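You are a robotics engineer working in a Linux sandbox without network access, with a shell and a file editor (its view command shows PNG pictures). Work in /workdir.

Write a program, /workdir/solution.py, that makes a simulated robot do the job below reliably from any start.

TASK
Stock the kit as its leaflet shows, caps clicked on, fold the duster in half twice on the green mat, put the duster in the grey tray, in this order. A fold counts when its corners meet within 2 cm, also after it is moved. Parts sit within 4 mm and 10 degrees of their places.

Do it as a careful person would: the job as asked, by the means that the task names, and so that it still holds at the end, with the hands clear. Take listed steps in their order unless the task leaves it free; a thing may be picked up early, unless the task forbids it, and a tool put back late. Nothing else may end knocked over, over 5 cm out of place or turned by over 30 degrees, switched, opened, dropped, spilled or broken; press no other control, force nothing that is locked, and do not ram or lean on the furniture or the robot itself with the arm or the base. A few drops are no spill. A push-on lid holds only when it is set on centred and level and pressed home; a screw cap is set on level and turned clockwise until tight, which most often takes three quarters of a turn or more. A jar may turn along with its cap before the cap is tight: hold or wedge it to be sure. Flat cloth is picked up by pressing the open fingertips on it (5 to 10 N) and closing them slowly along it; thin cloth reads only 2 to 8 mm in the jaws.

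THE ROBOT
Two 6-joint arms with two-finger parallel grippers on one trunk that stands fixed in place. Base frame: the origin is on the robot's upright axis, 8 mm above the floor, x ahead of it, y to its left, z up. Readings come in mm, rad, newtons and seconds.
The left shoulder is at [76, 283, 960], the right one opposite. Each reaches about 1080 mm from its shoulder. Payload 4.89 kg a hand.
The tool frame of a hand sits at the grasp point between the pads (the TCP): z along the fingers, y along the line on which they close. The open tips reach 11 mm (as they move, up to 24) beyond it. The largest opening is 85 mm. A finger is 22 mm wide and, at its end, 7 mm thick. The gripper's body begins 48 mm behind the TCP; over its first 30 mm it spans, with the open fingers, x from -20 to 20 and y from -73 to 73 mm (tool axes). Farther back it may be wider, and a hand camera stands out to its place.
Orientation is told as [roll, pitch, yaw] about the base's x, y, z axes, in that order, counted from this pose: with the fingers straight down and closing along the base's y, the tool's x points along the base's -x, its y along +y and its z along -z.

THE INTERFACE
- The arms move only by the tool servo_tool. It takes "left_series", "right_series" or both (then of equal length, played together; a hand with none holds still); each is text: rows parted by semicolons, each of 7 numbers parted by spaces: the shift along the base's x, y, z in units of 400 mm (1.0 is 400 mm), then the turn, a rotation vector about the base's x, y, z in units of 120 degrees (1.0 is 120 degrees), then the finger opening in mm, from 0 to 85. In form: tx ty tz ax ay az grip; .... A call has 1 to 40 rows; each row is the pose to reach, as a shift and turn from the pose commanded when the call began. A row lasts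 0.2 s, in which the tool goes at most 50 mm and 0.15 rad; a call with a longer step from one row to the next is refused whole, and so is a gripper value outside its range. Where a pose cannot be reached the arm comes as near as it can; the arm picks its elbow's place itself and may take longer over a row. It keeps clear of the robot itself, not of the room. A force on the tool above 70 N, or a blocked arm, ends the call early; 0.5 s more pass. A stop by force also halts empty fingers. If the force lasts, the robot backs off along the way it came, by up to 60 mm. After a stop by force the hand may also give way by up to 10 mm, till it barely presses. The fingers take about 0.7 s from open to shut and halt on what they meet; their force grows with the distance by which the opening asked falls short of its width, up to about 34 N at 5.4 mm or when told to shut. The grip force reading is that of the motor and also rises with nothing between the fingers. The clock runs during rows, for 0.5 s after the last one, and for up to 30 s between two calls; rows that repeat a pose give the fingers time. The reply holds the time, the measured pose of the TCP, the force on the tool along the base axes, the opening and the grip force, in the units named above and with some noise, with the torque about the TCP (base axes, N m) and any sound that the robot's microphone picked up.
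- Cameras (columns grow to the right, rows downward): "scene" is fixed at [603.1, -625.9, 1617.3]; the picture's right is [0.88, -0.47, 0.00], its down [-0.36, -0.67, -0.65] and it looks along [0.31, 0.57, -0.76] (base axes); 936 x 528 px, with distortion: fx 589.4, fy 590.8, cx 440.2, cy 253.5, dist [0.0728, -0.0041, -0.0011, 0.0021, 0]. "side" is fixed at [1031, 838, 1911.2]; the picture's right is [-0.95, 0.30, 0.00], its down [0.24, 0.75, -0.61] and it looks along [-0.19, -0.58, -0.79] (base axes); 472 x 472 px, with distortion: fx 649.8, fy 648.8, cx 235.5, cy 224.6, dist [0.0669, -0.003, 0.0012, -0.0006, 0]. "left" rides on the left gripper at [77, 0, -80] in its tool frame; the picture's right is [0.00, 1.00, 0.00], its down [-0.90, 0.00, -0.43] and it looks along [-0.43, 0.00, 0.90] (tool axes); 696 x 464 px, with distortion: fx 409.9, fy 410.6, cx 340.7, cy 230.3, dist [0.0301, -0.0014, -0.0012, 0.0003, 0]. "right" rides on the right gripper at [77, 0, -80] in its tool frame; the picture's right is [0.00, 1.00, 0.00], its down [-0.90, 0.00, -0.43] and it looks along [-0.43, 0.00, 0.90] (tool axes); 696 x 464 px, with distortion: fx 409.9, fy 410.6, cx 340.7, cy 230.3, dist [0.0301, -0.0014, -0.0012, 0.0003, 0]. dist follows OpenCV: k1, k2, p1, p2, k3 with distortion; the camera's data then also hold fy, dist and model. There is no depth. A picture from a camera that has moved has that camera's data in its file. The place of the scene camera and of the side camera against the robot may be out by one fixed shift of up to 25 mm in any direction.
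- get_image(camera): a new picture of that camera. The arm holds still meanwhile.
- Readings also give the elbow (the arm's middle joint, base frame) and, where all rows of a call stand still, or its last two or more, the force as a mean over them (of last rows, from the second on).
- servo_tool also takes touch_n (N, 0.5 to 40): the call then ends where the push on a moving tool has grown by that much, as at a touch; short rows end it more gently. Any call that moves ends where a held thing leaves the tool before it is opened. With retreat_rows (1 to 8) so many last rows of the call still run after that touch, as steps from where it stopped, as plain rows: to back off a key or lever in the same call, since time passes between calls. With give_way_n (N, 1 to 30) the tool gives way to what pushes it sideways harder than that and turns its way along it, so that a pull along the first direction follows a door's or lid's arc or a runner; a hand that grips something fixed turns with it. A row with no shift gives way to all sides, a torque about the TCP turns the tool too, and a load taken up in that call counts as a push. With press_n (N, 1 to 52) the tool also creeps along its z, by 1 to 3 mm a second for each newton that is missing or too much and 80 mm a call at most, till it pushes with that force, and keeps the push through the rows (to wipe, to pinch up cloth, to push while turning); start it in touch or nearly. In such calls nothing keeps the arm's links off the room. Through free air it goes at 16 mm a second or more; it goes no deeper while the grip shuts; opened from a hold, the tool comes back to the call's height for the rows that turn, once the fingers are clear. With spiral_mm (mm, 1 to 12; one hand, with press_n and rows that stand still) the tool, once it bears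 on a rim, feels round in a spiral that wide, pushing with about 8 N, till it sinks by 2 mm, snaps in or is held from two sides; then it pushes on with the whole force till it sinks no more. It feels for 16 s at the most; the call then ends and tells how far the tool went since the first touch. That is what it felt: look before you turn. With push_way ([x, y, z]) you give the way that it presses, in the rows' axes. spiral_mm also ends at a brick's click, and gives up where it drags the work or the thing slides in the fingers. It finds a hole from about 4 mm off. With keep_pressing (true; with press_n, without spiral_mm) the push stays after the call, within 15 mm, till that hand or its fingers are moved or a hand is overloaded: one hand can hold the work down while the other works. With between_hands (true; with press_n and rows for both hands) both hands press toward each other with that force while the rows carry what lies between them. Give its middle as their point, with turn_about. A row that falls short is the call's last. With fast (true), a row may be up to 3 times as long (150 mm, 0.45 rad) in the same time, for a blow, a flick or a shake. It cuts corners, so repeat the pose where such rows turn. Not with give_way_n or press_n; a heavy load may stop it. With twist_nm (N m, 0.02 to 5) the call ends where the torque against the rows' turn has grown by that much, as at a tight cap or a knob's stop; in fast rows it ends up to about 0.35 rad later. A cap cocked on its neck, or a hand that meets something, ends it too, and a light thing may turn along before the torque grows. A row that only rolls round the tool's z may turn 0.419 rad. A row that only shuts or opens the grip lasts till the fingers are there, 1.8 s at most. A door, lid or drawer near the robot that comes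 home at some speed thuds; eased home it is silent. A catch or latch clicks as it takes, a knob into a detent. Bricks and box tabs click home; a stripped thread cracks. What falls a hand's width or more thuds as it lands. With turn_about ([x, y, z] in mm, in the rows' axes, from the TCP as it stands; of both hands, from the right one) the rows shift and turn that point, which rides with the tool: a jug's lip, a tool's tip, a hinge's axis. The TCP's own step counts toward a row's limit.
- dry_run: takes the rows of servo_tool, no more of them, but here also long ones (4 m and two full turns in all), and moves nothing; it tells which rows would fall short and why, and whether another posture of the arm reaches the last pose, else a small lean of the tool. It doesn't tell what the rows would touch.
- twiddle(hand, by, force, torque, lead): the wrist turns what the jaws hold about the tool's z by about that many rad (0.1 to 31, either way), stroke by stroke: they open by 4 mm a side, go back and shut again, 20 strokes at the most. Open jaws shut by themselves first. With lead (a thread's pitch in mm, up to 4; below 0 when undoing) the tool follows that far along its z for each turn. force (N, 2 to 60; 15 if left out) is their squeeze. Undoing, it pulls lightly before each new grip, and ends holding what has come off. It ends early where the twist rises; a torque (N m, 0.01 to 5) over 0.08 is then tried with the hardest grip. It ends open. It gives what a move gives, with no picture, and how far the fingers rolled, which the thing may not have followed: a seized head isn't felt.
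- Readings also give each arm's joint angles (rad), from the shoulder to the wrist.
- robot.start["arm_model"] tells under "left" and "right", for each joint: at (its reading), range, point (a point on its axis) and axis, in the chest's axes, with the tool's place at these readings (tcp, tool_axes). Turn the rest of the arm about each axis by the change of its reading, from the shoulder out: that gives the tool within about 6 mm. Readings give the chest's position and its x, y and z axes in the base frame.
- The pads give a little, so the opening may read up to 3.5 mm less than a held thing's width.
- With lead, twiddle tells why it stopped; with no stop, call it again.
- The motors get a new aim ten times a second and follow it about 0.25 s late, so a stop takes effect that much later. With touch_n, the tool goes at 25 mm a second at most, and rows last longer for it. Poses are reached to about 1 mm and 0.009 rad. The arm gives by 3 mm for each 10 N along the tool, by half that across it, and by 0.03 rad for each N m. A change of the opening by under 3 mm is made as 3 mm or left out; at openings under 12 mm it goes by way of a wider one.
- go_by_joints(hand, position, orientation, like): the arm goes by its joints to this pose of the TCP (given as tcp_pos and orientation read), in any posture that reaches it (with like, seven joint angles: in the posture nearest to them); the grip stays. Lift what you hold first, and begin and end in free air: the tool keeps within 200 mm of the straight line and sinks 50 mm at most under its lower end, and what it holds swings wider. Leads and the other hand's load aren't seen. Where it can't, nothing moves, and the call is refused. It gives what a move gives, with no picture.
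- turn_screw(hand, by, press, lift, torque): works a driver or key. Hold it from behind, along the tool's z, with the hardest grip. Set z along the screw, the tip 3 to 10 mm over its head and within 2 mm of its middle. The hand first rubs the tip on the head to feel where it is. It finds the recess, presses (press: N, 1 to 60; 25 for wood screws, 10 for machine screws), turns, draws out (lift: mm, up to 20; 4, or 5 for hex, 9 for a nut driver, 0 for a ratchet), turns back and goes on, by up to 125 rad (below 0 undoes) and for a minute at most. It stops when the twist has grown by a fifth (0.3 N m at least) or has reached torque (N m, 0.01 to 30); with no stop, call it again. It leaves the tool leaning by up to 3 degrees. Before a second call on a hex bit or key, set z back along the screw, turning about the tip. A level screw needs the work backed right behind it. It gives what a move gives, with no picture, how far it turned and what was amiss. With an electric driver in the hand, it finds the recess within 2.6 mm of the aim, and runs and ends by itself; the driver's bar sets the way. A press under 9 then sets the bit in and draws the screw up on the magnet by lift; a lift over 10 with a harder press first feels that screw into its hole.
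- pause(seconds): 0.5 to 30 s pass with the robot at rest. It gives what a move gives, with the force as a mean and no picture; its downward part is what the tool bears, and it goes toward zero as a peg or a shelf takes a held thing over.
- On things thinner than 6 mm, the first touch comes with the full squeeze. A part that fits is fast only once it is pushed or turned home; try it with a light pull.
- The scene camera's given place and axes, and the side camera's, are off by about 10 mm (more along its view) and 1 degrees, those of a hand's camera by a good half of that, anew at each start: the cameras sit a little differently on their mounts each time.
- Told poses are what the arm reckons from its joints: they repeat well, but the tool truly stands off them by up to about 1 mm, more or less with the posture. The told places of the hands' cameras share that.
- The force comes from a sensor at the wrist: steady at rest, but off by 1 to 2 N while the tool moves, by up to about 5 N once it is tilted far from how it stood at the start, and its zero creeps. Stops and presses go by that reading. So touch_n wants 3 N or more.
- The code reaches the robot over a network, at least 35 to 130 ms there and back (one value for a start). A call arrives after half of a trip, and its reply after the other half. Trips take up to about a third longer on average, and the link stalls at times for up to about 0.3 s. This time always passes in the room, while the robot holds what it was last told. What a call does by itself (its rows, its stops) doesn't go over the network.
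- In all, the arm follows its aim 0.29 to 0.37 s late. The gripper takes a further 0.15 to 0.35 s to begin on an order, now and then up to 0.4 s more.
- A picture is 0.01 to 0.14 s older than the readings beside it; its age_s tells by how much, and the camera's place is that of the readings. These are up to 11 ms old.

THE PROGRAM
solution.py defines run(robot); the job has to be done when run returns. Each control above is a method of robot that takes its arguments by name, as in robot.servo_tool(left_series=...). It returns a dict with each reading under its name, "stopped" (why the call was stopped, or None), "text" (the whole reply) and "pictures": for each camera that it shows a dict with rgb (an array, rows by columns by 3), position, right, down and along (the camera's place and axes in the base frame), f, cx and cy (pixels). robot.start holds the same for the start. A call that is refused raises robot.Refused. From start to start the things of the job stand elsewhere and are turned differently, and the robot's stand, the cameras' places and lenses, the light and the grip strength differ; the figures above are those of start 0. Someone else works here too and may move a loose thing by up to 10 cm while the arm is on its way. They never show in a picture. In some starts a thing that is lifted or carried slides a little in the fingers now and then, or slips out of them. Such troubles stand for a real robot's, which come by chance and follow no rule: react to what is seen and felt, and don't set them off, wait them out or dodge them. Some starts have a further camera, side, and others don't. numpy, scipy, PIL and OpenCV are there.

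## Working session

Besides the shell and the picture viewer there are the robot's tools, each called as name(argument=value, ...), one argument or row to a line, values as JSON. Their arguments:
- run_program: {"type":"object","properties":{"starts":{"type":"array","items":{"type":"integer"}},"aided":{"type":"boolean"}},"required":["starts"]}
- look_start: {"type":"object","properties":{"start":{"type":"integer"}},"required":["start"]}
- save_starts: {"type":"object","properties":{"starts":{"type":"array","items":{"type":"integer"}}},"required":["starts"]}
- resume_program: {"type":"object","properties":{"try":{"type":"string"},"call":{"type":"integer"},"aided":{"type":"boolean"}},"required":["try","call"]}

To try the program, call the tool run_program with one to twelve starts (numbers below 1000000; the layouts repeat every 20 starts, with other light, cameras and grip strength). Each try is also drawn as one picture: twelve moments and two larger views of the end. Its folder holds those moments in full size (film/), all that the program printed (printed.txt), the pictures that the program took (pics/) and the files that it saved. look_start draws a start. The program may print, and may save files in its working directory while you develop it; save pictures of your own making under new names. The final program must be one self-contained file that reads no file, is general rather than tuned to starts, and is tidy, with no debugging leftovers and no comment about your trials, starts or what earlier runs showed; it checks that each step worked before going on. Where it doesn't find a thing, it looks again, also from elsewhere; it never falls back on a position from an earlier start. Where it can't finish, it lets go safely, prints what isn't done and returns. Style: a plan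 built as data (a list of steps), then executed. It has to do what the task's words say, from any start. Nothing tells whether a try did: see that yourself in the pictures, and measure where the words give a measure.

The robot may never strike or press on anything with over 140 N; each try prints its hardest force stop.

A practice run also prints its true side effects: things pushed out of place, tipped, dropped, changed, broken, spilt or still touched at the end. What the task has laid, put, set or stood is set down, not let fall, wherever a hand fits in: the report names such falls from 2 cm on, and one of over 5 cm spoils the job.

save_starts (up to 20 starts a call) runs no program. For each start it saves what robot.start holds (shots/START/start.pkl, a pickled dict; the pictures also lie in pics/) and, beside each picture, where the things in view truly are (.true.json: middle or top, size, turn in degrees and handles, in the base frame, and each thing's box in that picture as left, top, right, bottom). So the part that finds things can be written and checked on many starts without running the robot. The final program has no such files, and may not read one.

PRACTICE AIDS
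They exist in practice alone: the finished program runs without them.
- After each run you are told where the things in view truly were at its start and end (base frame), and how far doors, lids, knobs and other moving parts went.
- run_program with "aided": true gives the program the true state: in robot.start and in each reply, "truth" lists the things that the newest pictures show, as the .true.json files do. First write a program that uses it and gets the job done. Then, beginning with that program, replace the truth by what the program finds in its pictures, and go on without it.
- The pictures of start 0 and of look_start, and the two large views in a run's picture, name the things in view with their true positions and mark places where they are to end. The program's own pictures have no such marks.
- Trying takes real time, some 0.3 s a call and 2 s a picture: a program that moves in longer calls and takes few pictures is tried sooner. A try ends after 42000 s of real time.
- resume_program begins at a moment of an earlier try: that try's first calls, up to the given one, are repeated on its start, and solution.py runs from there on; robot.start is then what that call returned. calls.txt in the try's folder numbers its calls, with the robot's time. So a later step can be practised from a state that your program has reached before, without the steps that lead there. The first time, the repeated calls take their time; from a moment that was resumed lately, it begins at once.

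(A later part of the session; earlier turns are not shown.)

```bash
cd /workdir && cat src/00_head.py src/10_arm.py && cat dev/b.sh dev/c_common.py dev/c1.py dev/tail_common.py
```

```text
"""Stocks the cleaning kit, folds the duster twice on the mat and lays it in the tray.

Lengths are in mm, angles in rad and forces in N. The kit's frame has its origin on the table
under the middle of the tray, x toward the row of sockets, y along that row and z up.
"""
from collections import Counter
from contextlib import suppress
from dataclasses import dataclass
from itertools import permutations, product

import cv2
import numpy as np
from scipy.optimize import least_squares
from scipy.spatial.transform import Rotation


class Setback(Exception):
    """A step did not turn out as meant."""


# ---------------------------------------------------------------------------------- geometry

X, Y, Z = np.eye(3)
LEVEL = X + Y
DOWN = np.diag([-1.0, 1.0, -1.0])
norm = np.linalg.norm


def unit(vector):
    return vector / np.maximum(norm(vector, axis=-1, keepdims=True), 1e-9)


def turn(rotation_vector):
    return Rotation.from_rotvec(rotation_vector).as_matrix()


def turn_between(start, end):
    return Rotation.from_matrix(end @ start.T).as_rotvec()


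def swing(start, end):
    """The shortest rotation vector that takes one direction to another."""
    axis = np.cross(start, end)
    return unit(axis) * np.arctan2(norm(axis), start @ end)


def bearing(vector):
    return np.arctan2(vector[..., 1], vector[..., 0])


def toward(angle):
    return np.stack([np.cos(angle), np.sin(angle), np.zeros_like(angle)], -1)


def lattice(*ranges):
    return np.stack(np.meshgrid(*ranges, indexing="ij"), -1).reshape(-1, len(ranges)).astype(float)


def lathe(profile, sides=32):
    """Points on a body of revolution about z, from (height, radius) pairs."""
    ring = toward(np.linspace(0, 2 * np.pi, sides, endpoint=False))
    return np.vstack([ring * radius + Z * height for height, radius in profile])


@dataclass(frozen=True, eq=False)
class Pose:
    """A place p and axes R; calling it carries points from its frame into the outer one."""
    p: np.ndarray
    R: np.ndarray

    def __call__(self, points):
        return np.asarray(points, float) @ self.R.T + self.p

    def __matmul__(self, other):
        return Pose(self(other.p), self.R @ other.R)

    def __add__(self, shift):
        return Pose(self.p + shift, self.R)

    @property
    def inverse(self):
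        return Pose(-self.p @ self.R, self.R.T)

    @property
    def axis(self):
        return self.R[..., 2]

    def turned(self, rotation_vector, pivot):
        rotation = turn(rotation_vector)
        return Pose(pivot + rotation @ (self.p - pivot), rotation @ self.R)

    def nudged(self, change):
        """Shifted (mm) and turned (mrad) in its own axes."""
        return self @ Pose(change[:3], turn(change[3:] / 1000))


# -------------------------------------------------------------------------------------- arms

HANDS = ("left", "right")
SIDE = {"left": 1, "right": -1}
SHOULDER = {hand: np.array([60.0, 420.0 * SIDE[hand], 960.0]) for hand in HANDS}
MIN_STRETCH, MAX_STRETCH = 200, 806
MAX_ROLL = 2.8
OPEN = 85


def tip_reach(opening):
    """How far the fingertips stand beyond the TCP."""
    return 24.5 - 57.15 * (1 - np.sqrt(1 - (opening / 114.3 - 0.1) ** 2))


def wrist(hand, pose):
    """The three wrist joints, the arm's stretch and the last joint's roll at tool poses."""
    last = pose.p - 242 * pose.axis
    offset = (last - SHOULDER[hand]) * LEVEL
    heading = bearing(offset) + SIDE[hand] * np.arcsin(127 / np.maximum(norm(offset, axis=-1), 127))
    across = toward(heading + np.pi / 2)
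    back = unit(np.cross(across, pose.axis))
    middle = last + 100 * back
    first = middle + SIDE[hand] * 127 * across
    roll = np.arctan2(np.sum(pose.R[..., 1] * back, -1), np.sum(pose.R[..., 0] * back, -1))
    arm = first - SHOULDER[hand]
    stretch = norm(arm, axis=-1) * (np.sum(arm * toward(heading), -1) > 100)
    return np.stack([first, middle, last], -2), stretch, roll


def within_reach(hand, pose, pivot, hinge=None):
    """The pose, leant about the pivot as little as the arm's length calls for."""
    hinge = unit(np.cross(pivot - SHOULDER[hand], Z)) if hinge is None else hinge
    for lean in sorted(np.arange(-1, 1, 0.01), key=abs):
        leant = pose.turned(hinge * lean, pivot)
        if MIN_STRETCH < wrist(hand, leant)[1] < MAX_STRETCH:
            return leant
    raise Setback(f"the {hand} arm does not reach")


def attitude(hand, pose):
    """The tool's lean and yaw, the yaw counted so that the last joint stays in its range."""
    lean = swing(-Z, pose.axis)
    yaw = bearing(turn(-lean) @ -pose.R[:, 0])
    rough = bearing(pose.p - SHOULDER[hand]) + wrist(hand, pose)[2]
    return lean + Z * (yaw + 2 * np.pi * np.round((rough - yaw) / (2 * np.pi)))


def trace(paths, step):
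    """Fills in each hand's list of poses with steps short enough for a row, the hands in time."""
    knots = np.array([[[pose.p, attitude(hand, pose)] for pose in path]
                      for hand, path in paths.items()]).swapaxes(0, 1)
    track = [knots[0]]
    for here, there in zip(knots, knots[1:]):
        count = 1 + int((norm(there - here, axis=-1) / [step, 0.12]).max())
        track += list(np.linspace(here, there, count + 1)[1:])
    return {hand: [Pose(p, turn(angles * LEVEL) @ turn(angles * Z) @ DOWN) for p, angles in own]
            for hand, own in zip(paths, np.swapaxes(track, 0, 1))}


def in_range(hand, pose):
    """The pose, shifted toward or away from the shoulder as far as the arm's length calls for."""
    while wrist(hand, pose)[1] < MIN_STRETCH:
        pose += 3 * X
    while wrist(hand, pose)[1] > MAX_STRETCH + 8:
        pose += 3 * unit((SHOULDER[hand] - pose.p) * LEVEL)
    return pose


def finger_boxes(opening):
    """The fingers and their links as boxes, each a range of the tool's x, y and z."""
    tip = tip_reach(opening)
    return [((-wide, wide), (side * opening / 2, side * min(opening / 2 + thick, 73)),
             (tip - back, tip - front))
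            for wide, thick, front, back in ((11, 7.5, 0, 6), (11, 13.5, 6, 40), (15, 32, 40, 55),
                                             (18, 45, 55, 70), (20, 73, 70, 120))
            for side in (-1, 1)]


class Rig:
    """The robot, moved by absolute poses, with its newest readings."""

    def __init__(self, robot):
        self.robot = robot
        self.reply = robot.start
        self.clicked = False
        self.opening = dict.fromkeys(HANDS, OPEN)
        self.trim = {hand: np.zeros(6) for hand in HANDS}
        self.gain = {hand: np.ones(3) for hand in HANDS}
        self.mount = {hand: self.pose(hand).inverse @ Shot(robot.start["pictures"][hand]).pose
                      for hand in HANDS}

    def pose(self, hand):
        axes = Rotation.from_euler("xyz", self.reply[f"{hand}_orientation"]).as_matrix() @ DOWN
        return Pose(np.array(self.reply[f"{hand}_tcp_pos"], float), axes)

    def width(self, hand):
        return self.reply[f"{hand}_gripper_width"]

    def look(self, hand):
        self.pause(0.5)
        picture = self.robot.get_image(camera=hand)["pictures"][hand]
        shot = Shot(picture, self.trim[hand], self.gain[hand])
        for box in finger_boxes(self.width(hand))[:6]:
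            shot.hidden |= shot.cover(self.pose(hand)(lattice(*box)))
        return shot

    def pause(self, seconds):
        self.reply = self.robot.pause(seconds=seconds)

    def send(self, rows, **options):
        """Plays rows of (shift, turn, opening) for each hand; tells whether they were stopped."""
        series = {}
        for hand, steps in rows.items():
            numbers = [[*shift / 400, *spin / np.radians(120), gap] for shift, spin, gap in steps]
            series[f"{hand}_series"] = ";".join(" ".join(f"{n:.6f}" for n in row) for row in numbers)
            self.opening[hand] = steps[-1][2]
        self.reply = self.robot.servo_tool(**series, **options)
        heard = self.reply["text"].partition("heard")[2].partition("\n")[0]
        self.clicked |= "snap" in heard or "click" in heard
        return bool(self.reply["stopped"])

    def follow(self, paths, step=45, **options):
        """Takes the hands through their lists of poses; tells whether they were stopped."""
        tracks = trace({hand: [self.pose(hand), *path] for hand, path in paths.items()}, step)
        for first in range(0, min(map(len, tracks.values())) - 1, 40):
            rows = {hand: [(pose.p - track[first].p, turn_between(track[first].R, pose.R),
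                            self.opening[hand]) for pose in track[first + 1:first + 41]]
                    for hand, track in tracks.items()}
            if self.send(rows, **options):
                return True
        return False

    def go(self, hand, *path, step=45):
        """Moves one hand through free air."""
        if self.follow({hand: path}, step) or norm(self.pose(hand).p - path[-1].p) > 25:
            raise Setback(f"the {hand} hand was held up: {self.reply['stopped']}")

    def settle(self, hand, point, place):
        """Takes up what little a point of the tool is off its place."""
        for _ in range(3):
            if norm(place - self.pose(hand)(point)) > 0.5:
                self.shift(hand, place - self.pose(hand)(point))
        if norm(place - self.pose(hand)(point)) > 3:
            raise Setback(f"the {hand} hand falls short")

    def shift(self, hand, shift, step=45, **options):
        return self.follow({hand: [self.pose(hand) + shift]}, step, **options)

    def grip(self, hand, opening, rows=1, **options):
        return self.send({hand: [(0 * Z, 0 * Z, opening)] * rows}, **options)

    def press(self, hand, force, rows=6, **options):
        self.grip(hand, self.opening[hand], rows, press_n=force, push_way=[0, 0, -1], **options)

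    def relax(self, hand):
        """Gives way as far as the arm is sprung by a push."""
        force = np.array(self.reply[f"{hand}_ft_force"])
        if norm(force) > 5:
            self.shift(hand, force * [0.13, 0.13, 0.25])

    def park(self, hand):
        """Lifts the hand and draws it back to its own side."""
        now = self.pose(hand)
        rest = SHOULDER[hand] + [400, 130 * SIDE[hand], 100]
        risen = Pose(now.p * LEVEL + Z * max(now.p[2], rest[2] - 80), now.R)
        self.go(hand, in_range(hand, risen), Pose(rest, DOWN))

    def view_pose(self, hand, target, distance, tilt, side=0.0, roll=0.0):
        """The tool pose from which the camera has the target in the part clear of the fingers."""
        sight = turn(Z * (bearing(target - SHOULDER[hand]) + side)) @ turn(-Y * tilt)
        axes = sight @ np.column_stack([Y, X, -Z]) @ turn(Z * roll) @ turn(-X * 0.2)
        camera = Pose(target + distance * sight[:, 2], axes)
        return within_reach(hand, camera @ self.mount[hand].inverse, target)


#!/bin/bash
cd /workdir; if [ -z "$1" ]; then cat src/*.py > solution.py; else cat src/*.py dev/tail_common.py "${@/#/dev/}" > solution.py; fi; python3 -m py_compile solution.py; wc -l solution.py
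def dtruth(d):
    L=tfind(G['T'],'duster')
    if not L: return 'no truth'
    t=L[0]; C=d.mat.inverse(np.array(t['own_corners'])); K=d.mat.inverse(np.array(t['corners']))
    D=norm(C[:,None]-C,axis=2); own=d.mat.inverse(d.corners)
    err=[(o-K[norm(K-o,axis=1).argmin()])[:2].round().astype(int).tolist() for o in own]
    return f"own {C.round().astype(int).tolist()} f1 {D[0,3]:.0f} {D[1,2]:.0f} all {D.max():.0f} top {t['top_z']-d.mat.p[2]:.0f} open {t['lies_open']} sides {sides(d.corners).round().astype(int).tolist()} err {err}".replace(', ',',')
@after(Duster,'find')
def _(r,d): m=tfind(G['T'],'green mat'); log('find',G['n'],(d.mat.p-m[0]['top']).round(1) if m else '',round(d.mat_size),round(d.size),dtruth(d))
@after(Duster,'inspect')
def _(r,d,*a): log('insp',G['n'],dtruth(d))
@after(Duster,'pinch')
def _(r,d,hand,*a,**k): log(' pinch',G['n'],hand,d.rig.width(hand),d.mat.inverse(r.p).round())
@after(Duster,'rub')
def _(r,d,hand,gaps,*a):
    if gaps[-1]==0 and d.rig.width(hand)>6: log('  wad',G['n'],hand,d.rig.width(hand))
@after(globals(),'overlap_gap')
def _(r,*a): log('note p',r)
UNROLL=lambda d:d.mat.p[1]>-200
def run(robot):
    robot=Recorder(robot)
    try:
        rig=Rig(robot); rig.park('right'); kit=search_kit(rig); rig.park('left')
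        calibrate(rig,'right',kit); rig.park('right'); kit=calibrate(rig,'left',kit)
        d=Duster(rig,kit); d.find(); d.fold_once(); d.fold_again(kit); d.stow(kit)
        log('DONE')
    except Exception: log('FAIL',G['n'],traceback.format_exc()[-400:],brief(rig.reply),brief(rig.reply,'right')); [robot.get_image(camera=c) for c in ('left','right','scene')]
    finally: robot.save()

import pickle,time,traceback,functools
np.set_printoptions(precision=2,suppress=True,linewidth=200)
G={'T':[],'n':0,'rec':[]}
def log(*a):
    line=' '.join(str(x) for x in a)
    if G.get('replay'): print(line); return
    with open('log.txt','a') as f: f.write(line+'\n')
def tfind(tr,name): return [t for t in tr if t['name']==name]
TN={'white bottle':'contact cleaner bottle','teal bottle':'screen cleaner bottle','swab tube':'swab tube','red brush':'soft brush','yellow brush':'brass brush','pen':'contact pen','bottle cap':'bottle cap','pen cap':'pen cap'}
def terr(part):
    c=part.pose(Z*part.kind.length/2); L=tfind(G['T'],TN[part.kind.name])
    if not L: return 'no truth'
    t=min(L,key=lambda t:norm(t['centre']-c)); return f"{(c-t['centre']).round(1)} tilt {t['tilt']}/{np.degrees(np.arccos(np.clip(part.pose.axis[2],-1,1))):.0f}"+(f" yaw {t['yaw']}/{np.degrees(bearing(part.pose.axis)):.0f}" if t['tilt']>5 else '')
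def brief(r,h='left'):
    extra=[l[:70] for l in r['text'].split('\n') if not l.startswith(('left','right','chest','time_s'))]
    return f"t={r['time_s']} p={r[h+'_tcp_pos']} F={r[h+'_ft_force']} w={r[h+'_gripper_width']} gf={r[h+'_gripper_force']} {extra or ''}"
class Recorder:
    def __init__(s,robot):
        s.robot=robot; s.start=robot.start; s.Refused=robot.Refused; s.note('start',{},robot.start)
    def note(s,name,kw,r):
        if r.get('truth'): G['T']=r['truth']
        G['rec'].append((name,kw,{**r,'pictures':{c:{k:v for k,v in p.items() if k!='rgb'} for c,p in r.get('pictures',{}).items()}}))
        for l in r.get('text','').split('\n') if name!='start' else []:
            if l.startswith('heard') or (l.startswith('stopped') and 'as much as was asked' not in l) or 'went since' in l: log('     !',G['n'],l[:110])
    def __getattr__(s,name):
        def call(**kw):
            G['n']+=1; r=getattr(s.robot,name)(**kw); s.note(name,kw,r); return r
        return call
    def save(s):
        if not G.get('replay'): pickle.dump(G['rec'],open('rec.pkl','wb'))
def after(owner,name):
    def deco(f):
        old=owner[name] if isinstance(owner,dict) else getattr(owner,name)
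        @functools.wraps(old)
        def new(*a,**k):
            r=old(*a,**k); f(r,*a,**k); return r
        owner.__setitem__(name,new) if isinstance(owner,dict) else setattr(owner,name,new)
    return deco
def heldnow(b): return Part(b.held.kind,b.rig.pose('left')@b.held.pose)
def traytruth(kit):
    L=tfind(G['T'],'grey tray'); return (kit.p+4*Z-L[0]['top'],round(np.degrees(bearing(kit.R[:,0]))-L[0]['yaw']-90,1).item()) if L else ''
@after(globals(),'calibrate')
def _(r,rig,hand,kit): log('cal',hand,r.p,rig.trim[hand],rig.gain[hand],*traytruth(r))
@after(Bench,'survey')
def _(r,b,*a): log('survey',G['n'],len(b.loose),'; '.join(f'{p.kind.name} {terr(p)}' for p in b.loose if 'no' in terr(p) or max(abs(float(v)) for v in terr(p)[1:].split(']')[0].split())>2.5) if G['T'] else [p.kind.name for p in b.loose])
@after(Bench,'take')
def _(r,b,part,g): log(' take',G['n'],part.kind.name,'price',round(g.price,1),'lean',*(round(norm(attitude('left',p)[:2]),2) for p in (g.take,g.leave)),terr(heldnow(b)),b.rig.width('left'),b.rig.reply['left_gripper_force'])
@after(Bench,'track_kit')
def _(r,b,shot,sh,i=None): log('  track',G['n'],i,r,*traytruth(b.kit),terr(b.seat(b.stacks[i][-1],i)) if i is not None and b.stacks[i] else '','held '+terr(heldnow(b)) if b.held else '')
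@after(Bench,'check_hold')
def _(r,b,*a): log('  HOLD',G['n'],terr(heldnow(b)))
@after(Bench,'lower')
def _(r,b,axes,foot,*a): log('  lower',G['n'],round(b.height_over(foot),1),terr(heldnow(b)))
@after(globals(),'bore_shade')
def _(r,shot,cap): log('  bore',G['n'],round(float(r),2),terr(cap))
```

```bash
cd /workdir && cat src/20_vision.py src/30_kit.py src/60_bench.py; cat dev/s5.py
```

```text
# ---------------------------------------------------------------------------------- pictures

# Boxes of hue, saturation and value, in pictures scaled so that the kit is a middle grey.
ANY = (-360, 360)
COLOURS = {
    "white": [((-10, 70), (0.05, 0.2), (0.35, 9)), (ANY, (0, 0.2), (0.72, 9))],
    "teal": [((125, 195), (0.17, 1), (0.08, 9))],
    "purple": [((250, 310), (0.15, 1), (0.08, 9)), ((-50, -10), (0.1, 0.3), (0.08, 9))],
    "red": [((-8, 11), (0.6, 1), (0.15, 9))],
    "yellow": [((39, 56), (0.72, 1), (0.25, 9))],
    "black": [(ANY, (0, 0.55), (0, 0.2))],
    "orange": [((11, 25), (0.62, 1), (0.55, 9)), ((11, 23), (0.76, 1), (0.3, 9))],
    "blue": [((208, 240), (0.3, 1), (0.06, 9))],
    "pink": [((-35, -3), (0.25, 0.72), (0.15, 9))],
    "green": [((115, 165), (0.18, 1), (0.08, 9))],
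    "table": [((28, 46), (0.2, 0.43), (0.22, 9))],
}


def sample(image, pixels):
    """Image values at pixel places of any shape; NaN outside the image."""
    flat = np.clip(pixels.reshape(-1, 2), -9, 9999).astype(np.float32)
    rows = np.resize(flat, (len(flat) // 1024 + 1, 1024, 2))
    values = cv2.remap(image, rows, None, cv2.INTER_LINEAR, borderValue=(np.nan,) * 3)
    return values.reshape(-1, *image.shape[2:])[:len(flat)].reshape(pixels.shape[:-1] + image.shape[2:])


class Shot:
    """A picture with its camera, corrected for the mount's error and the colour cast."""

    def __init__(self, picture, trim=np.zeros(6), gain=1.0):
        axes = np.column_stack([picture["right"], picture["down"], picture["along"]])
        told = Pose(np.array(picture["position"], float), Rotation.from_matrix(axes).as_matrix())
        self.pose = told.nudged(trim)
        self.rgb = (picture["rgb"] * gain / 255).astype(np.float32)
        self.focus = np.array([picture["f"], picture.get("fy", picture["f"])])
        self.centre = np.array([picture["cx"], picture["cy"]])
        self.lens = picture.get("dist", [0] * 5)
        self.hidden = np.zeros(self.rgb.shape[:2], bool)
        self.masks = {}

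    def pixels(self, local):
        """Where points given in the camera's own frame appear."""
        flat = np.clip(local[..., :2] / np.maximum(local[..., 2:], 1e-3), -2, 2)
        x, y = flat[..., 0], flat[..., 1]
        k1, k2, p1, p2, k3 = self.lens
        r = x * x + y * y
        bulge = 1 + r * (k1 + r * (k2 + r * k3)) + 2 * (p1 * y + p2 * x)
        return np.stack([x * bulge + p2 * r, y * bulge + p1 * r], -1) * self.focus + self.centre

    def project(self, points):
        return self.pixels(self.pose.inverse(points))

    def at(self, image, points):
        return sample(image, self.project(points))

    def mask(self, colour):
        """1 where the picture has that colour, 0 where it has not, NaN where it is hidden."""
        if colour not in self.masks:
            mask = self.darkness() if colour == "dark" else self.coloured(COLOURS[colour])
            self.masks[colour] = np.where(self.hidden, np.nan, mask)
        return self.masks[colour]

    def darkness(self):
        """High where the picture is much darker than its surroundings."""
        grey = cv2.GaussianBlur(self.rgb.mean(2), (0, 0), 1) + 0.01
        return np.clip(1.6 * (1 - grey / cv2.dilate(grey, np.ones((21, 21)))), 0, 1)

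    def coloured(self, boxes):
        hsv = cv2.cvtColor(cv2.GaussianBlur(self.rgb, (0, 0), 0.8), cv2.COLOR_RGB2HSV)
        hsv[..., 0] = (hsv[..., 0] + 50) % 360 - 50
        mask = np.any([cv2.inRange(hsv, *np.array(box, float).T) for box in boxes], 0)
        return cv2.GaussianBlur(mask.astype(np.float32), (0, 0), 0.8)

    def cover(self, points):
        """The pixels that a convex body covers, and a narrow border."""
        hull = cv2.convexHull(self.project(points).round().astype(np.int32))
        covered = cv2.fillConvexPoly(np.zeros(self.hidden.shape, np.uint8), hull, 1)
        return cv2.polylines(covered, [hull], True, 1, 3) > 0


def match_outline(rgb, mask, corners, reach):
    """Seeks the edge of a masked region across the convex outline of some pixels.

    Gives weights that mix the corners into outline points, the outline's normals there,
    the edge found along each normal, and which points of the outline were in view.
    """
    hull = cv2.convexHull(corners.astype(np.float32), returnPoints=False).ravel()
    sides = corners[np.roll(hull, -1)] - corners[hull]
    marks = np.r_[0, np.cumsum(norm(sides, axis=1))]
    spots = np.interp((np.arange(80) + 0.5) / 80 * marks[-1], marks, np.arange(len(marks)))
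    side = np.minimum(spots.astype(int), len(hull) - 1)
    share, pick = (spots - side)[:, None], np.eye(len(corners))
    mix = pick[hull[side]] * (1 - share) + pick[np.roll(hull, -1)[side]] * share
    normals = unit(sides[side][:, ::-1] * [1, -1])
    offsets = np.arange(-reach - 2.5, reach + 2.6, 0.5)
    lines = (mix @ corners)[:, None] + offsets[:, None] * normals[:, None]
    strips = lines + np.array([-1, 0, 1])[:, None, None, None] * unit(sides[side])[:, None]
    colour, inside = sample(rgb, strips).mean(0), sample(mask, strips).mean(0)
    drop = np.nan_to_num(inside[:, :-10] - inside[:, 10:])
    slope = np.nan_to_num(norm(colour[:, 3:-7] - colour[:, 7:-3], axis=-1))
    best, each = np.argmax(slope * np.clip(drop, 0, 0.5), 1), np.arange(len(mix))
    near = np.abs(offsets[5:-5] - offsets[5 + best, None]) <= 1.5
    peak = near * np.maximum(slope - 0.6 * slope[each, best, None], 0) + 1e-9
    found = mix @ corners + normals * (peak @ offsets[5:-5] / peak.sum(1))[:, None]
    good = (drop[each, best] > 0.3) & (slope[each, best] > 0.25 * np.percentile(slope[each, best], 80))
    return mix[good], normals[good], found[good], np.isfinite(inside.sum(1)) | good


def fit_outlines(model, images, spread, reaches=(8, 4, 2), start=None, weights=None):
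    """Finds the numbers for which the outlines that model(numbers) gives lie on edges.

    images holds a picture and a mask for each outline, spread the likely size of each number.
    Gives the numbers and, for each outline, the share of it that met an edge.
    """
    numbers = np.zeros(len(spread)) if start is None else start

    def gaps(trial):
        return [np.sum((mix @ corners - found) * normals, 1)
                for corners, (mix, normals, found, _) in zip(model(trial), matches)]

    def cost(trial):
        gap = np.concatenate(gaps(trial)) / (0.25 * reach)
        return np.r_[weight * np.sign(gap) * np.sqrt(np.log1p(gap ** 2)), trial / spread]

    for reach in reaches:
        matches = [match_outline(*image, corners, reach)
                   for image, corners in zip(images, model(numbers))]
        weight = np.repeat(weights or [1] * len(images), [len(match[0]) for match in matches])
        numbers = least_squares(cost, numbers, x_scale=spread, ftol=1e-4, method="lm").x
    return numbers, np.array([np.sum(np.abs(gap) < 1.2) / max(match[3].sum(), 30)
                              for gap, match in zip(gaps(numbers), matches)])


# ----------------------------------------------------------------------------------- the kit

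SOCKET_Y = np.array([94.0, 48, 6, -28, -60, -96])
SOCKET_RADIUS = np.array([17.0, 17, 13, 8, 8, 10])
ROW = np.array([150.0, 0, 39.5])
SOCKET_FLOOR, TRAY_FLOOR = 8, 4
RIMS = np.array([ROW + Y * y + lathe([(0, radius)], 64) for y, radius in zip(SOCKET_Y, SOCKET_RADIUS)])
PADS = np.array([[[6.5, y, 10.3], [-6.5, y, 10.3], [-9.7, y, 9], [-11, y, 5.8], [-11, y, -10],
                  [4, y, -10]] for y in (-42.6, 42.6)])
SEARCH_HEIGHT = 770
CALIBRATION_VIEWS = {"left": [(330, 0.3, 0, 1.2), (330, 0.3, 0, -1.2), (230, 0.5, 0, 0)],
                     "right": [(400, 0.7, 0, 0.8), (400, 0.7, 0, -0.8), (300, 0.7, 0, 0)]}


def spot_kit(shot):
    """The kit's rough frame, from its row of six dark holes, or None."""
    xs, ys, cell = np.arange(250, 1350, 1.5), np.arange(-800, 900, 1.5), 1.5
    grey = shot.at(shot.rgb.mean(2), lattice(xs, ys, [SEARCH_HEIGHT])).reshape(len(xs), -1)
    grey = cv2.GaussianBlur(np.nan_to_num(grey), (0, 0), 0.8)
    dark = grey < 0.62 * cv2.morphologyEx(grey, cv2.MORPH_CLOSE, np.ones((27, 27)))
    _, _, stats, centres = cv2.connectedComponentsWithStats(dark.astype(np.uint8))
    radii = np.sqrt(stats[:, 4] / np.pi) * cell
    round_ones = (radii > 4) & (radii < 26) & (stats[:, 2:4].max(1) * cell < 2.7 * radii)
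    holes, radii = centres[round_ones, ::-1] * cell + [xs[0], ys[0]], radii[round_ones]
    for first, last in permutations(holes, 2):
        along = (first - last) / np.ptp(SOCKET_Y)
        scale = norm(along)
        if not 0.7 < scale < 1.4:
            continue
        middle = first - along * SOCKET_Y[0]
        gaps = norm(middle + SOCKET_Y[:, None, None] * along - holes, axis=2)
        sizes = radii[gaps.argmin(1)] / scale
        if gaps.min(1).max() < 3 and np.abs(sizes - SOCKET_RADIUS).max() < 2.5:
            centre = shot.pose.p + (np.r_[middle, SEARCH_HEIGHT] - shot.pose.p) / scale
            axes = turn(Z * (bearing(along) - np.pi / 2))
            return Pose(centre - axes @ ROW, axes)
    return None


def search_kit(rig):
    """Looks for the kit in the first pictures, then from above all over the table."""
    def shots():
        yield from (Shot(picture) for picture in rig.robot.start["pictures"].values())
        for x, y in product((820, 650, 1000), (200, 450, -50)):
            rig.go("left", rig.view_pose("left", np.array([x, y, SEARCH_HEIGHT]), 430, 0.5))
            yield rig.look("left")

    for rough in filter(None, map(spot_kit, shots())):
        rig.go("left", rig.view_pose("left", rough(ROW), 380, 0.45))
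        kit = spot_kit(rig.look("left"))
        if kit:
            return kit
    raise Setback("the kit is not to be seen")


def rough_mount(fingers, mount):
    """The shift of a hand's camera that brings the open pads onto their outline in a picture."""
    edges = np.linspace(PADS[:, [0, 3]], PADS[:, [1, 4]], 8)
    outward = 1.5 * np.array([Z, -X])
    shifts = lattice(np.arange(-20, 21), np.arange(-20, 21), np.arange(-24, 25, 2))
    grey = np.log(cv2.GaussianBlur(fingers.rgb.mean(2), (0, 0), 1.5) + 0.03)
    outer, inner = (sample(grey, fingers.pixels(mount.inverse(spots.reshape(-1, 3)) - shifts[:, None]))
                    for spots in (edges + outward, edges - outward))
    return shifts[np.argmax(np.nan_to_num(np.minimum(outer - inner, 0.6)).mean(1))]


def calibrate(rig, hand, kit):
    """Finds how a camera sits on its hand, and its colour cast, from the fingers and the sockets."""
    rig.trim[hand], rig.gain[hand] = np.zeros(6), np.ones(3)
    shots = []
    for view in CALIBRATION_VIEWS[hand]:
        rig.go(hand, rig.view_pose(hand, kit(ROW), *view))
        shots.append(rig.look(hand))
    fingers, mount = Shot(rig.robot.start["pictures"][hand]), rig.mount[hand]
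    fingers.rgb = np.mean([shot.rgb for shot in (fingers, *shots)], 0)
    shift = rough_mount(fingers, mount)
    kit = next((spot + shot.pose.R @ shift for shot in shots[::-1] if (spot := spot_kit(shot))), kit)

    def kit_at(numbers):
        return kit.nudged(np.r_[numbers[6:9], 0, 0, numbers[9]])

    def appearances(numbers, points):
        return [shot.pixels(shot.pose.nudged(numbers[:6]).inverse(kit_at(numbers)(points)))
                for shot in shots]

    def model(numbers):
        pads = fingers.pixels(mount.nudged(numbers[:6]).inverse(PADS))
        return [*pads, *np.concatenate(appearances(numbers, RIMS))]

    images = [(fingers.rgb, fingers.darkness())] * len(PADS)
    for shot in shots:
        images += [(shot.rgb, shot.darkness())] * len(RIMS)
    numbers, seen = fit_outlines(model, images, [8] * 3 + [10] * 3 + [20] * 4, (10, 6, 3, 2),
                                 np.r_[shift, np.zeros(7)], [10, 10] + [1] * (len(images) - 2))
    if seen[:2].min() < 0.3 or seen[2:].reshape(len(shots), -1).mean(1).min() < 0.4:
        raise Setback(f"the {hand} camera could not be calibrated")
    top = appearances(numbers, ROW + lattice([-24, 24], np.arange(-100, 101, 10), [0]))
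    greys = np.vstack([sample(shot.rgb, pixels) for shot, pixels in zip(shots, top)])
    rig.trim[hand], rig.gain[hand] = numbers[:6], 0.5 / np.nanmedian(greys, 0)
    return kit_at(numbers)


# ---------------------------------------------------------------------------------- stocking

STOCK = {WHITE: 1, TEAL: 1, TUBE: 1, SOFT: 1, BRASS: 1, PEN: 1, CAP: 3, PEN_CAP: 1}
CAP_SEAT = {CAP: 68, PEN_CAP: 78}
SURVEY_VIEWS = [(200, 100, 0.35, -0.5), (200, 330, 0.35, 0.5), (20, 330, 0.35, 1.0),
                (-150, 300, 0.25, 0.6), (-150, 100, 0.3, -0.6), (20, 120, 0.35, -0.8)]
FURTHER_VIEWS = [(-100, -150, 0.4, -0.5), (180, -150, 0.5, 0.0)]
NEAR_SHIFTS = lattice(np.arange(-15, 16, 1.5), np.arange(-15, 16, 1.5), np.arange(-45, 46, 15))
FAR_SHIFTS = lattice(np.arange(-120, 121, 4), np.arange(-120, 121, 4), np.arange(-400, 401, 50))
REGRASP_PRICE = 4
FAIR_FIT = 0.33


def bore_shade(shot, cap):
    """How bright the middle of a cap's foot is against its rim; NaN where that is not in view."""
    middle, rim = cap.pose(lathe([(0, 1), (0, 3)])), cap.pose(lathe([(0, cap.kind.radius - 2)]))
    facing = unit(cap.pose.p - shot.pose.p) @ cap.pose.axis
    if facing > 0.3 and shot.at(shot.mask(cap.kind.colour), rim).mean() > 0.7:
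        return np.median(shot.at(shot.rgb.max(2), middle)) / np.median(shot.at(shot.rgb.max(2), rim))
    return np.nan


def head_contrast(shot, part):
    """How much the place of a lying part's head stands out from what is beside it."""
    spine = part.pose(Z * np.linspace(part.kind.body[-1][0] + 3, part.kind.length - 3, 8)[:, None])
    beside = 11 * unit(np.cross(part.pose.axis, part.middle - shot.pose.p))
    left, middle, right = (shot.at(shot.rgb, spine + side * beside) for side in (-1, 0, 1))
    return np.nansum(np.minimum(norm(middle - left, axis=1), norm(middle - right, axis=1)))


class Bench:
    """The kit and its parts as last seen, and the left hand's work on them."""

    def __init__(self, rig, kit):
        self.rig, self.kit = rig, kit
        self.loose, self.clutter = [], Relief(kit)
        self.stacks = [[] for _ in SOCKET_Y]
        self.held = self.taken_at = None

    def seat(self, kind, index):
        foot = [ROW[0], SOCKET_Y[index], SOCKET_FLOOR + CAP_SEAT.get(kind, 0)]
        return Part(kind, Pose(self.kit(foot), self.kit.R))

    def fitted(self, but=None):
        return [self.seat(kind, index) for index, stack in enumerate(self.stacks) if index != but
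                for kind in stack]

    def room(self, but_part=None, but_socket=None):
        parts = [part for part in self.loose if part is not but_part] + self.fitted(but_socket)
        return Room(self.kit, parts, self.clutter)

    def lift_needed(self, room, pose):
        local = hand_points(self.rig.opening["left"])
        local = np.vstack([local, self.held.solid()]) if self.held else local
        return room.lift_needed(arm_points("left", pose, local))

    def travel(self, goal):
        """Rises as far as the way calls for, crosses over and comes down to the goal."""
        now, room = self.rig.pose("left"), self.room()
        level = max(pose.p[2] + self.lift_needed(room, pose)
                    for pose in trace({"left": [now, goal]}, 15)["left"])
        above = [pose + Z * (level - pose.p[2]) for pose in (now, goal) if level > pose.p[2] + 1]
        self.rig.go("left", *(in_range("left", pose) for pose in above), goal, step=35)

    def look_from(self, pose):
        self.travel(in_range("left", pose + Z * max(self.lift_needed(self.room(), pose), 0)))
        shot = self.rig.look("left")
        if self.held:
            shot.hidden |= shot.cover(self.rig.pose("left")(self.held.solid()))
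        return shot

    def look_at(self, target, distance, tilt, side=0.0):
        return self.look_from(self.rig.view_pose("left", target, distance, tilt, side, side))

    def survey(self):
        """Finds the loose parts and whatever else stands about; looks farther if some are missing."""
        self.rig.opening["left"] = OPEN
        wanted, shots = Counter(STOCK) - Counter(part.kind for part in self.fitted()), []
        for views, rightmost in ((SURVEY_VIEWS, -150), (FURTHER_VIEWS, -290)):
            shots += [self.look_at(self.kit([x, y, 20]), 380, *view) for x, y, *view in views]
            for shot, part in product(shots, self.fitted()):
                shot.hidden |= shot.cover(part.solid())
            area = self.kit(lattice(np.arange(-220, 400, 2), np.arange(rightmost, 470, 2), [0]))
            self.loose = [part for kind, count in wanted.items()
                          for part in spot_parts(shots, self.kit, kind, count, area)]
            self.clutter = clutter_relief(shots, self.kit, self.loose)
            if len(self.loose) == wanted.total():
                break

    def track_kit(self, shot, shifts, index=None):
        """Follows the kit by what its sockets show, one above all; gives how well each fits."""
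        row = self.kit + self.kit.R @ ROW
        tops = [self.seat(stack[-1], slot) if stack else Part(SOCKETS[slot], row + row.R @ Y * y)
                for slot, (stack, y) in enumerate(zip(self.stacks, SOCKET_Y))]
        depths = [max(row.p[2] - top.pose.p[2], 0) for top in tops]
        bodies = [row.inverse(top.body(sunk)) for top, sunk in zip(tops, depths)]
        spins, scores = turn(Z * shifts[:, 2:] / 1000), 0
        for top, sunk in zip(tops, depths):
            feet = row(spins @ row.inverse(top.pose.p) + shifts * LEVEL)
            scores += likeness([shot], top.kind, feet, Z, sunk)

        def row_at(numbers):
            return row.nudged(np.r_[numbers * LEVEL, numbers * Z])

        rough = shifts[scores.argmax()]
        images = [body_images([shot], Part(top.kind, row_at(rough) @ row.inverse @ top.pose))[0]
                  for top in tops]
        numbers, seen = fit_outlines(
            lambda numbers: [shot.project(row_at(numbers)(body)) for body in bodies], images,
            np.ptp(shifts, 0) / 4, (6, 3, 2), rough, [1 + 2 * (slot == index) for slot in range(6)])
        if (np.median(seen) if index is None else seen[index]) > FAIR_FIT:
            self.kit = row_at(numbers) @ row.inverse @ self.kit
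        return seen

    def check_socket(self, index, axes):
        """Tells whether a socket looks as it should, from close by and with the tool's axes as given."""
        top = self.kit(ROW + Y * SOCKET_Y[index] + Z * 35 * bool(self.stacks[index]))
        poses = [Pose(top - axes @ [10, aside, 115], axes) for aside in (-40, 40)]
        return any(self.track_kit(self.look_from(pose), NEAR_SHIFTS, index)[index] > FAIR_FIT
                   for pose in sorted(poses, key=lambda pose: wrist("left", pose)[1]))

    def review(self):
        """Finds the kit afresh, also where it was moved; gives how well each socket fits."""
        for distance, shifts in ((270, NEAR_SHIFTS), (380, FAR_SHIFTS)):
            seen = self.track_kit(self.look_at(self.kit(ROW), distance, 0.5), shifts)
            if np.median(seen) > FAIR_FIT:
                return seen
        raise Setback("the kit is not to be seen")

    def orient(self, part):
        """The part, with its foot at the end where a close look shows it."""
        if part.kind.head and part.upright:
            return part
        if part.kind.head:
            shot = self.look_at(part.middle, 230, 0.2)
            ends = [sharpen([shot], end)[0] for end in (part, part.reversed())]
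            return max(ends, key=lambda end: head_contrast(shot, end))
        outward = turn(-Z * bearing(part.middle - SHOULDER["left"]))
        ends = sorted([part, part.reversed()], key=lambda end: (Z - X) @ outward @ end.pose.axis)
        for tilt, end in product((0.25, 0.45) if part.upright else (0.7, 0.45), ends):
            side = 0 if part.upright else bearing(outward @ end.pose.axis)
            shot = self.look_at(end.pose.p, 200, tilt, side)
            end = sharpen([shot], end)[0]
            if np.isfinite(shade := bore_shade(shot, end)):
                return end if shade < 0.73 else sharpen([shot], end.reversed())[0]
        raise Setback(f"the {part.kind.name} is not where it was")

    def holding(self):
        return self.held and -4 < self.rig.width("left") - 2 * self.held.kind.radius < 2.5

    def take(self, part, grasp):
        """Looks once more from close by, closes on the part and checks that it is in the jaws."""
        rig, name = self.rig, part.kind.name
        if not grasp.hold:
            raise Setback(f"there is no way to grasp the {name}")
        rig.opening["left"] = grasp.opening
        self.travel(grasp.take + -75 * grasp.take.axis)
        seen, fit = sharpen([rig.look("left")], part)
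        if fit < FAIR_FIT:
            raise Setback(f"the {name} is not where it was")
        take = seen.pose @ part.pose.inverse @ grasp.take
        if not rig.follow({"left": [take + -60 * take.axis, take]}, touch_n=6):
            rig.settle("left", 0 * Z, take.p)
        elif norm(rig.pose("left").p - take.p) > 3:
            raise Setback(f"the hand met something on its way to the {name}")
        rig.grip("left", 2 * part.kind.radius - 7)
        self.taken_at = rig.pose("left")
        self.held = Part(part.kind, self.taken_at.inverse @ take @ grasp.hold)
        self.held.pose += -Y * self.held.middle
        if not self.holding():
            raise Setback(f"the {name} is not in the jaws")
        self.loose.remove(part)
        rig.go("left", self.taken_at + Z * 25, step=10)

    def check_hold(self, axes):
        """Sees how the part sits in the fingers; gives the tool's axes that have it upright."""
        shot, hand = self.rig.look("left"), self.rig.pose("left")
        part, fit = refine([shot], Part(self.held.kind, hand @ self.held.pose), 0, HELD, (12, 6, 3, 2))
        if fit > FAIR_FIT:
            self.held.pose = hand.inverse @ part.pose
        return turn(swing(axes @ self.held.pose.axis, Z)) @ axes

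    def lower(self, axes, foot, depth):
        """Lines the held part up depth above its place and lets it down till it touches."""
        rig, point = self.rig, self.held.pose.p
        entry = Pose(foot - axes @ point + Z * (depth + 5), axes)
        self.travel(entry + Z * 18)
        if not rig.follow({"left": [entry]}, touch_n=4):
            rig.settle("left", point, entry(point))
            if not rig.shift("left", -Z * (depth + 12), touch_n=4):
                raise Setback(f"the {self.held.kind.name} found nothing to rest on")
        if not self.holding():
            raise Setback(f"the {self.held.kind.name} has slipped out")

    def height_over(self, place):
        return self.rig.pose("left")(self.held.pose.p)[2] - place[2]

    def release(self):
        self.rig.relax("left")
        self.rig.grip("left", max(2 * self.held.kind.radius, self.rig.width("left")) + LEAVE_PLAY)
        self.held = None
        self.rig.shift("left", -55 * self.rig.pose("left").axis, step=20)

    def route(self, part, index):
        """The grasp for a part, and where to lay it in the tray if it is better taken twice."""
        room, goal = self.room(part), (self.seat(part.kind, index).pose, self.room(part, index))
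        grasp, stage = plan_grasp(room, part, *goal), None
        best = grasp.price - REGRASP_PRICE
        for axis in toward(np.arange(8) * np.pi / 4) if best > 8 and not part.upright else []:
            foot = self.kit([-30, 0, TRAY_FLOOR + part.kind.radius]) - axis * part.kind.length / 2
            laid = Part(part.kind, Pose(foot, turn(swing(Z, axis))))
            first = plan_grasp(room, part, laid.pose, room)
            if (price := first.price + plan_grasp(room, laid, *goal).price) < best:
                best, grasp, stage = price, first, laid
        return grasp, stage

    def fetch(self, kind, index):
        """Takes a part so that it can go to its seat; gives the tool's axes there."""
        for _ in range(3):
            if kind not in (part.kind for part in self.loose):
                self.survey()
            number = next((n for n, part in enumerate(self.loose) if part.kind is kind), None)
            if number is None:
                raise Setback(f"no {kind.name} is to be seen")
            part = self.loose[number] = self.orient(self.loose[number])
            grasp, stage = self.route(part, index)
            self.take(part, grasp)
            if not stage:
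                return grasp.leave.R
            self.lower(grasp.leave.R, stage.pose.p, 2)
            self.release()
            self.loose.insert(0, stage)
        raise Setback(f"the {kind.name} cannot be turned upright")

    def insert(self, kind, index, depth, snug):
        """Brings a part to its seat, which is that deep, and works it down to within snug of it."""
        rig, axes = self.rig, self.fetch(kind, index)
        for _ in range(3):
            if not self.check_socket(index, axes):
                self.review()
                continue
            foot = self.seat(kind, index).pose.p
            rig.clicked = False
            self.lower(axes, foot, depth)
            if self.height_over(foot) > 4:
                rig.shift("left", -Z * (depth + 6), step=4, touch_n=10)
            for spiral in (7, 9):
                if self.height_over(foot) > snug and not rig.clicked:
                    rig.press("left", 8, spiral_mm=spiral)
            if self.height_over(foot) <= snug or rig.clicked:
                self.release()
                self.stacks[index].append(kind)
                return self.confirm(index, axes)
            if abs(depth - self.height_over(foot)) < 8:
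                self.held.pose += self.held.pose.axis * (depth - 1 - self.height_over(foot))
            rig.shift("left", 25 * Z)
            axes = self.check_hold(axes) if kind.head else axes
        raise Setback(f"the {kind.name} does not go into its place")

    def confirm(self, index, axes):
        """Makes sure that the part last put in a socket is there."""
        if not self.check_socket(index, axes) and self.review()[index] < FAIR_FIT:
            raise Setback(f"the {self.stacks[index].pop().name} is not in its place")

    def press_home(self, index):
        """Presses on a cap with the shut fingertips, harder each time, till it clicks."""
        rig, cap = self.rig, self.seat(self.stacks[index][-1], index)
        above = cap.pose(Z * (cap.kind.length + 15))
        axes = turn(Z * bearing(above - SHOULDER["left"])) @ DOWN
        axes = within_reach("left", Pose(above + Z * tip_reach(0), axes), above).R
        tip = axes @ [np.clip(-100 * axes[2, 0], -6.5, 6.5), 0, tip_reach(0) - 4.5] - 4.5 * Z
        rig.opening["left"] = 0
        self.travel(Pose(above - tip, axes))
        rig.settle("left", tip @ axes, above)
        for force in (24, 40):
            if not rig.clicked:
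                rest = (rig.pose("left").p + tip - above)[2] + 35
                rig.shift("left", -Z * rest, step=3, touch_n=force)
        if not rig.clicked:
            rig.press("left", 50)
        rig.shift("left", 30 * Z, step=8)
        self.confirm(index, axes)

    def stand(self, kind, index):
        """Stands a part in its socket."""
        if kind not in self.stacks[index]:
            self.insert(kind, index, ROW[2] - SOCKET_FLOOR, 14)

    def cap(self, kind, index):
        """Sets a cap on the part in a socket and clicks it on."""
        if kind not in self.stacks[index]:
            self.insert(kind, index, self.stacks[index][0].length - CAP_SEAT[kind], 6.5)
        for _ in range(2):
            if not self.rig.clicked:
                self.press_home(index)
        if not self.rig.clicked:
            raise Setback(f"the {kind.name} has not clicked")

    def let_go(self):
        """Puts back what the hand still holds and draws the hand clear."""
        if self.holding():
            with suppress(Setback):
                self.lower(self.taken_at.R, self.taken_at(self.held.pose.p), self.held.kind.sunk)
        if self.held:
            self.release()
        else:
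            self.rig.shift("left", -40 * self.rig.pose("left").axis)

    def recover(self):
        self.let_go()
        self.review()
        self.survey()



@after(Rig,'send')
def _(r,rig,*a,**k):
    if k.get('press_n') or k.get('touch_n',0)>6: log('   press',G['n'],k.get('press_n'),k.get('touch_n'),brief(rig.reply)[:80])
def run(robot):
    robot=Recorder(robot)
    try:
        rig=Rig(robot); rig.park('right')
        b=Bench(rig,calibrate(rig,'left',search_kit(rig)))
        for kind,i in ((WHITE,0),(TEAL,1),(TUBE,2),(CAP,0),(CAP,1),(CAP,2),(SOFT,3),(BRASS,4),(PEN,5),(PEN_CAP,5)):
            for k in range(3):
                try: (b.cap if kind in CAP_SEAT else b.stand)(kind,i); break
                except Setback as e:
                    log('SETBACK',G['n'],e,brief(rig.reply)); robot.get_image(camera='scene')
                    b.recover()
        log('DONE')
    except Exception: log('FAIL',traceback.format_exc()[-500:]); rig.look('left'); robot.get_image(camera='scene')
    finally: robot.save()
```

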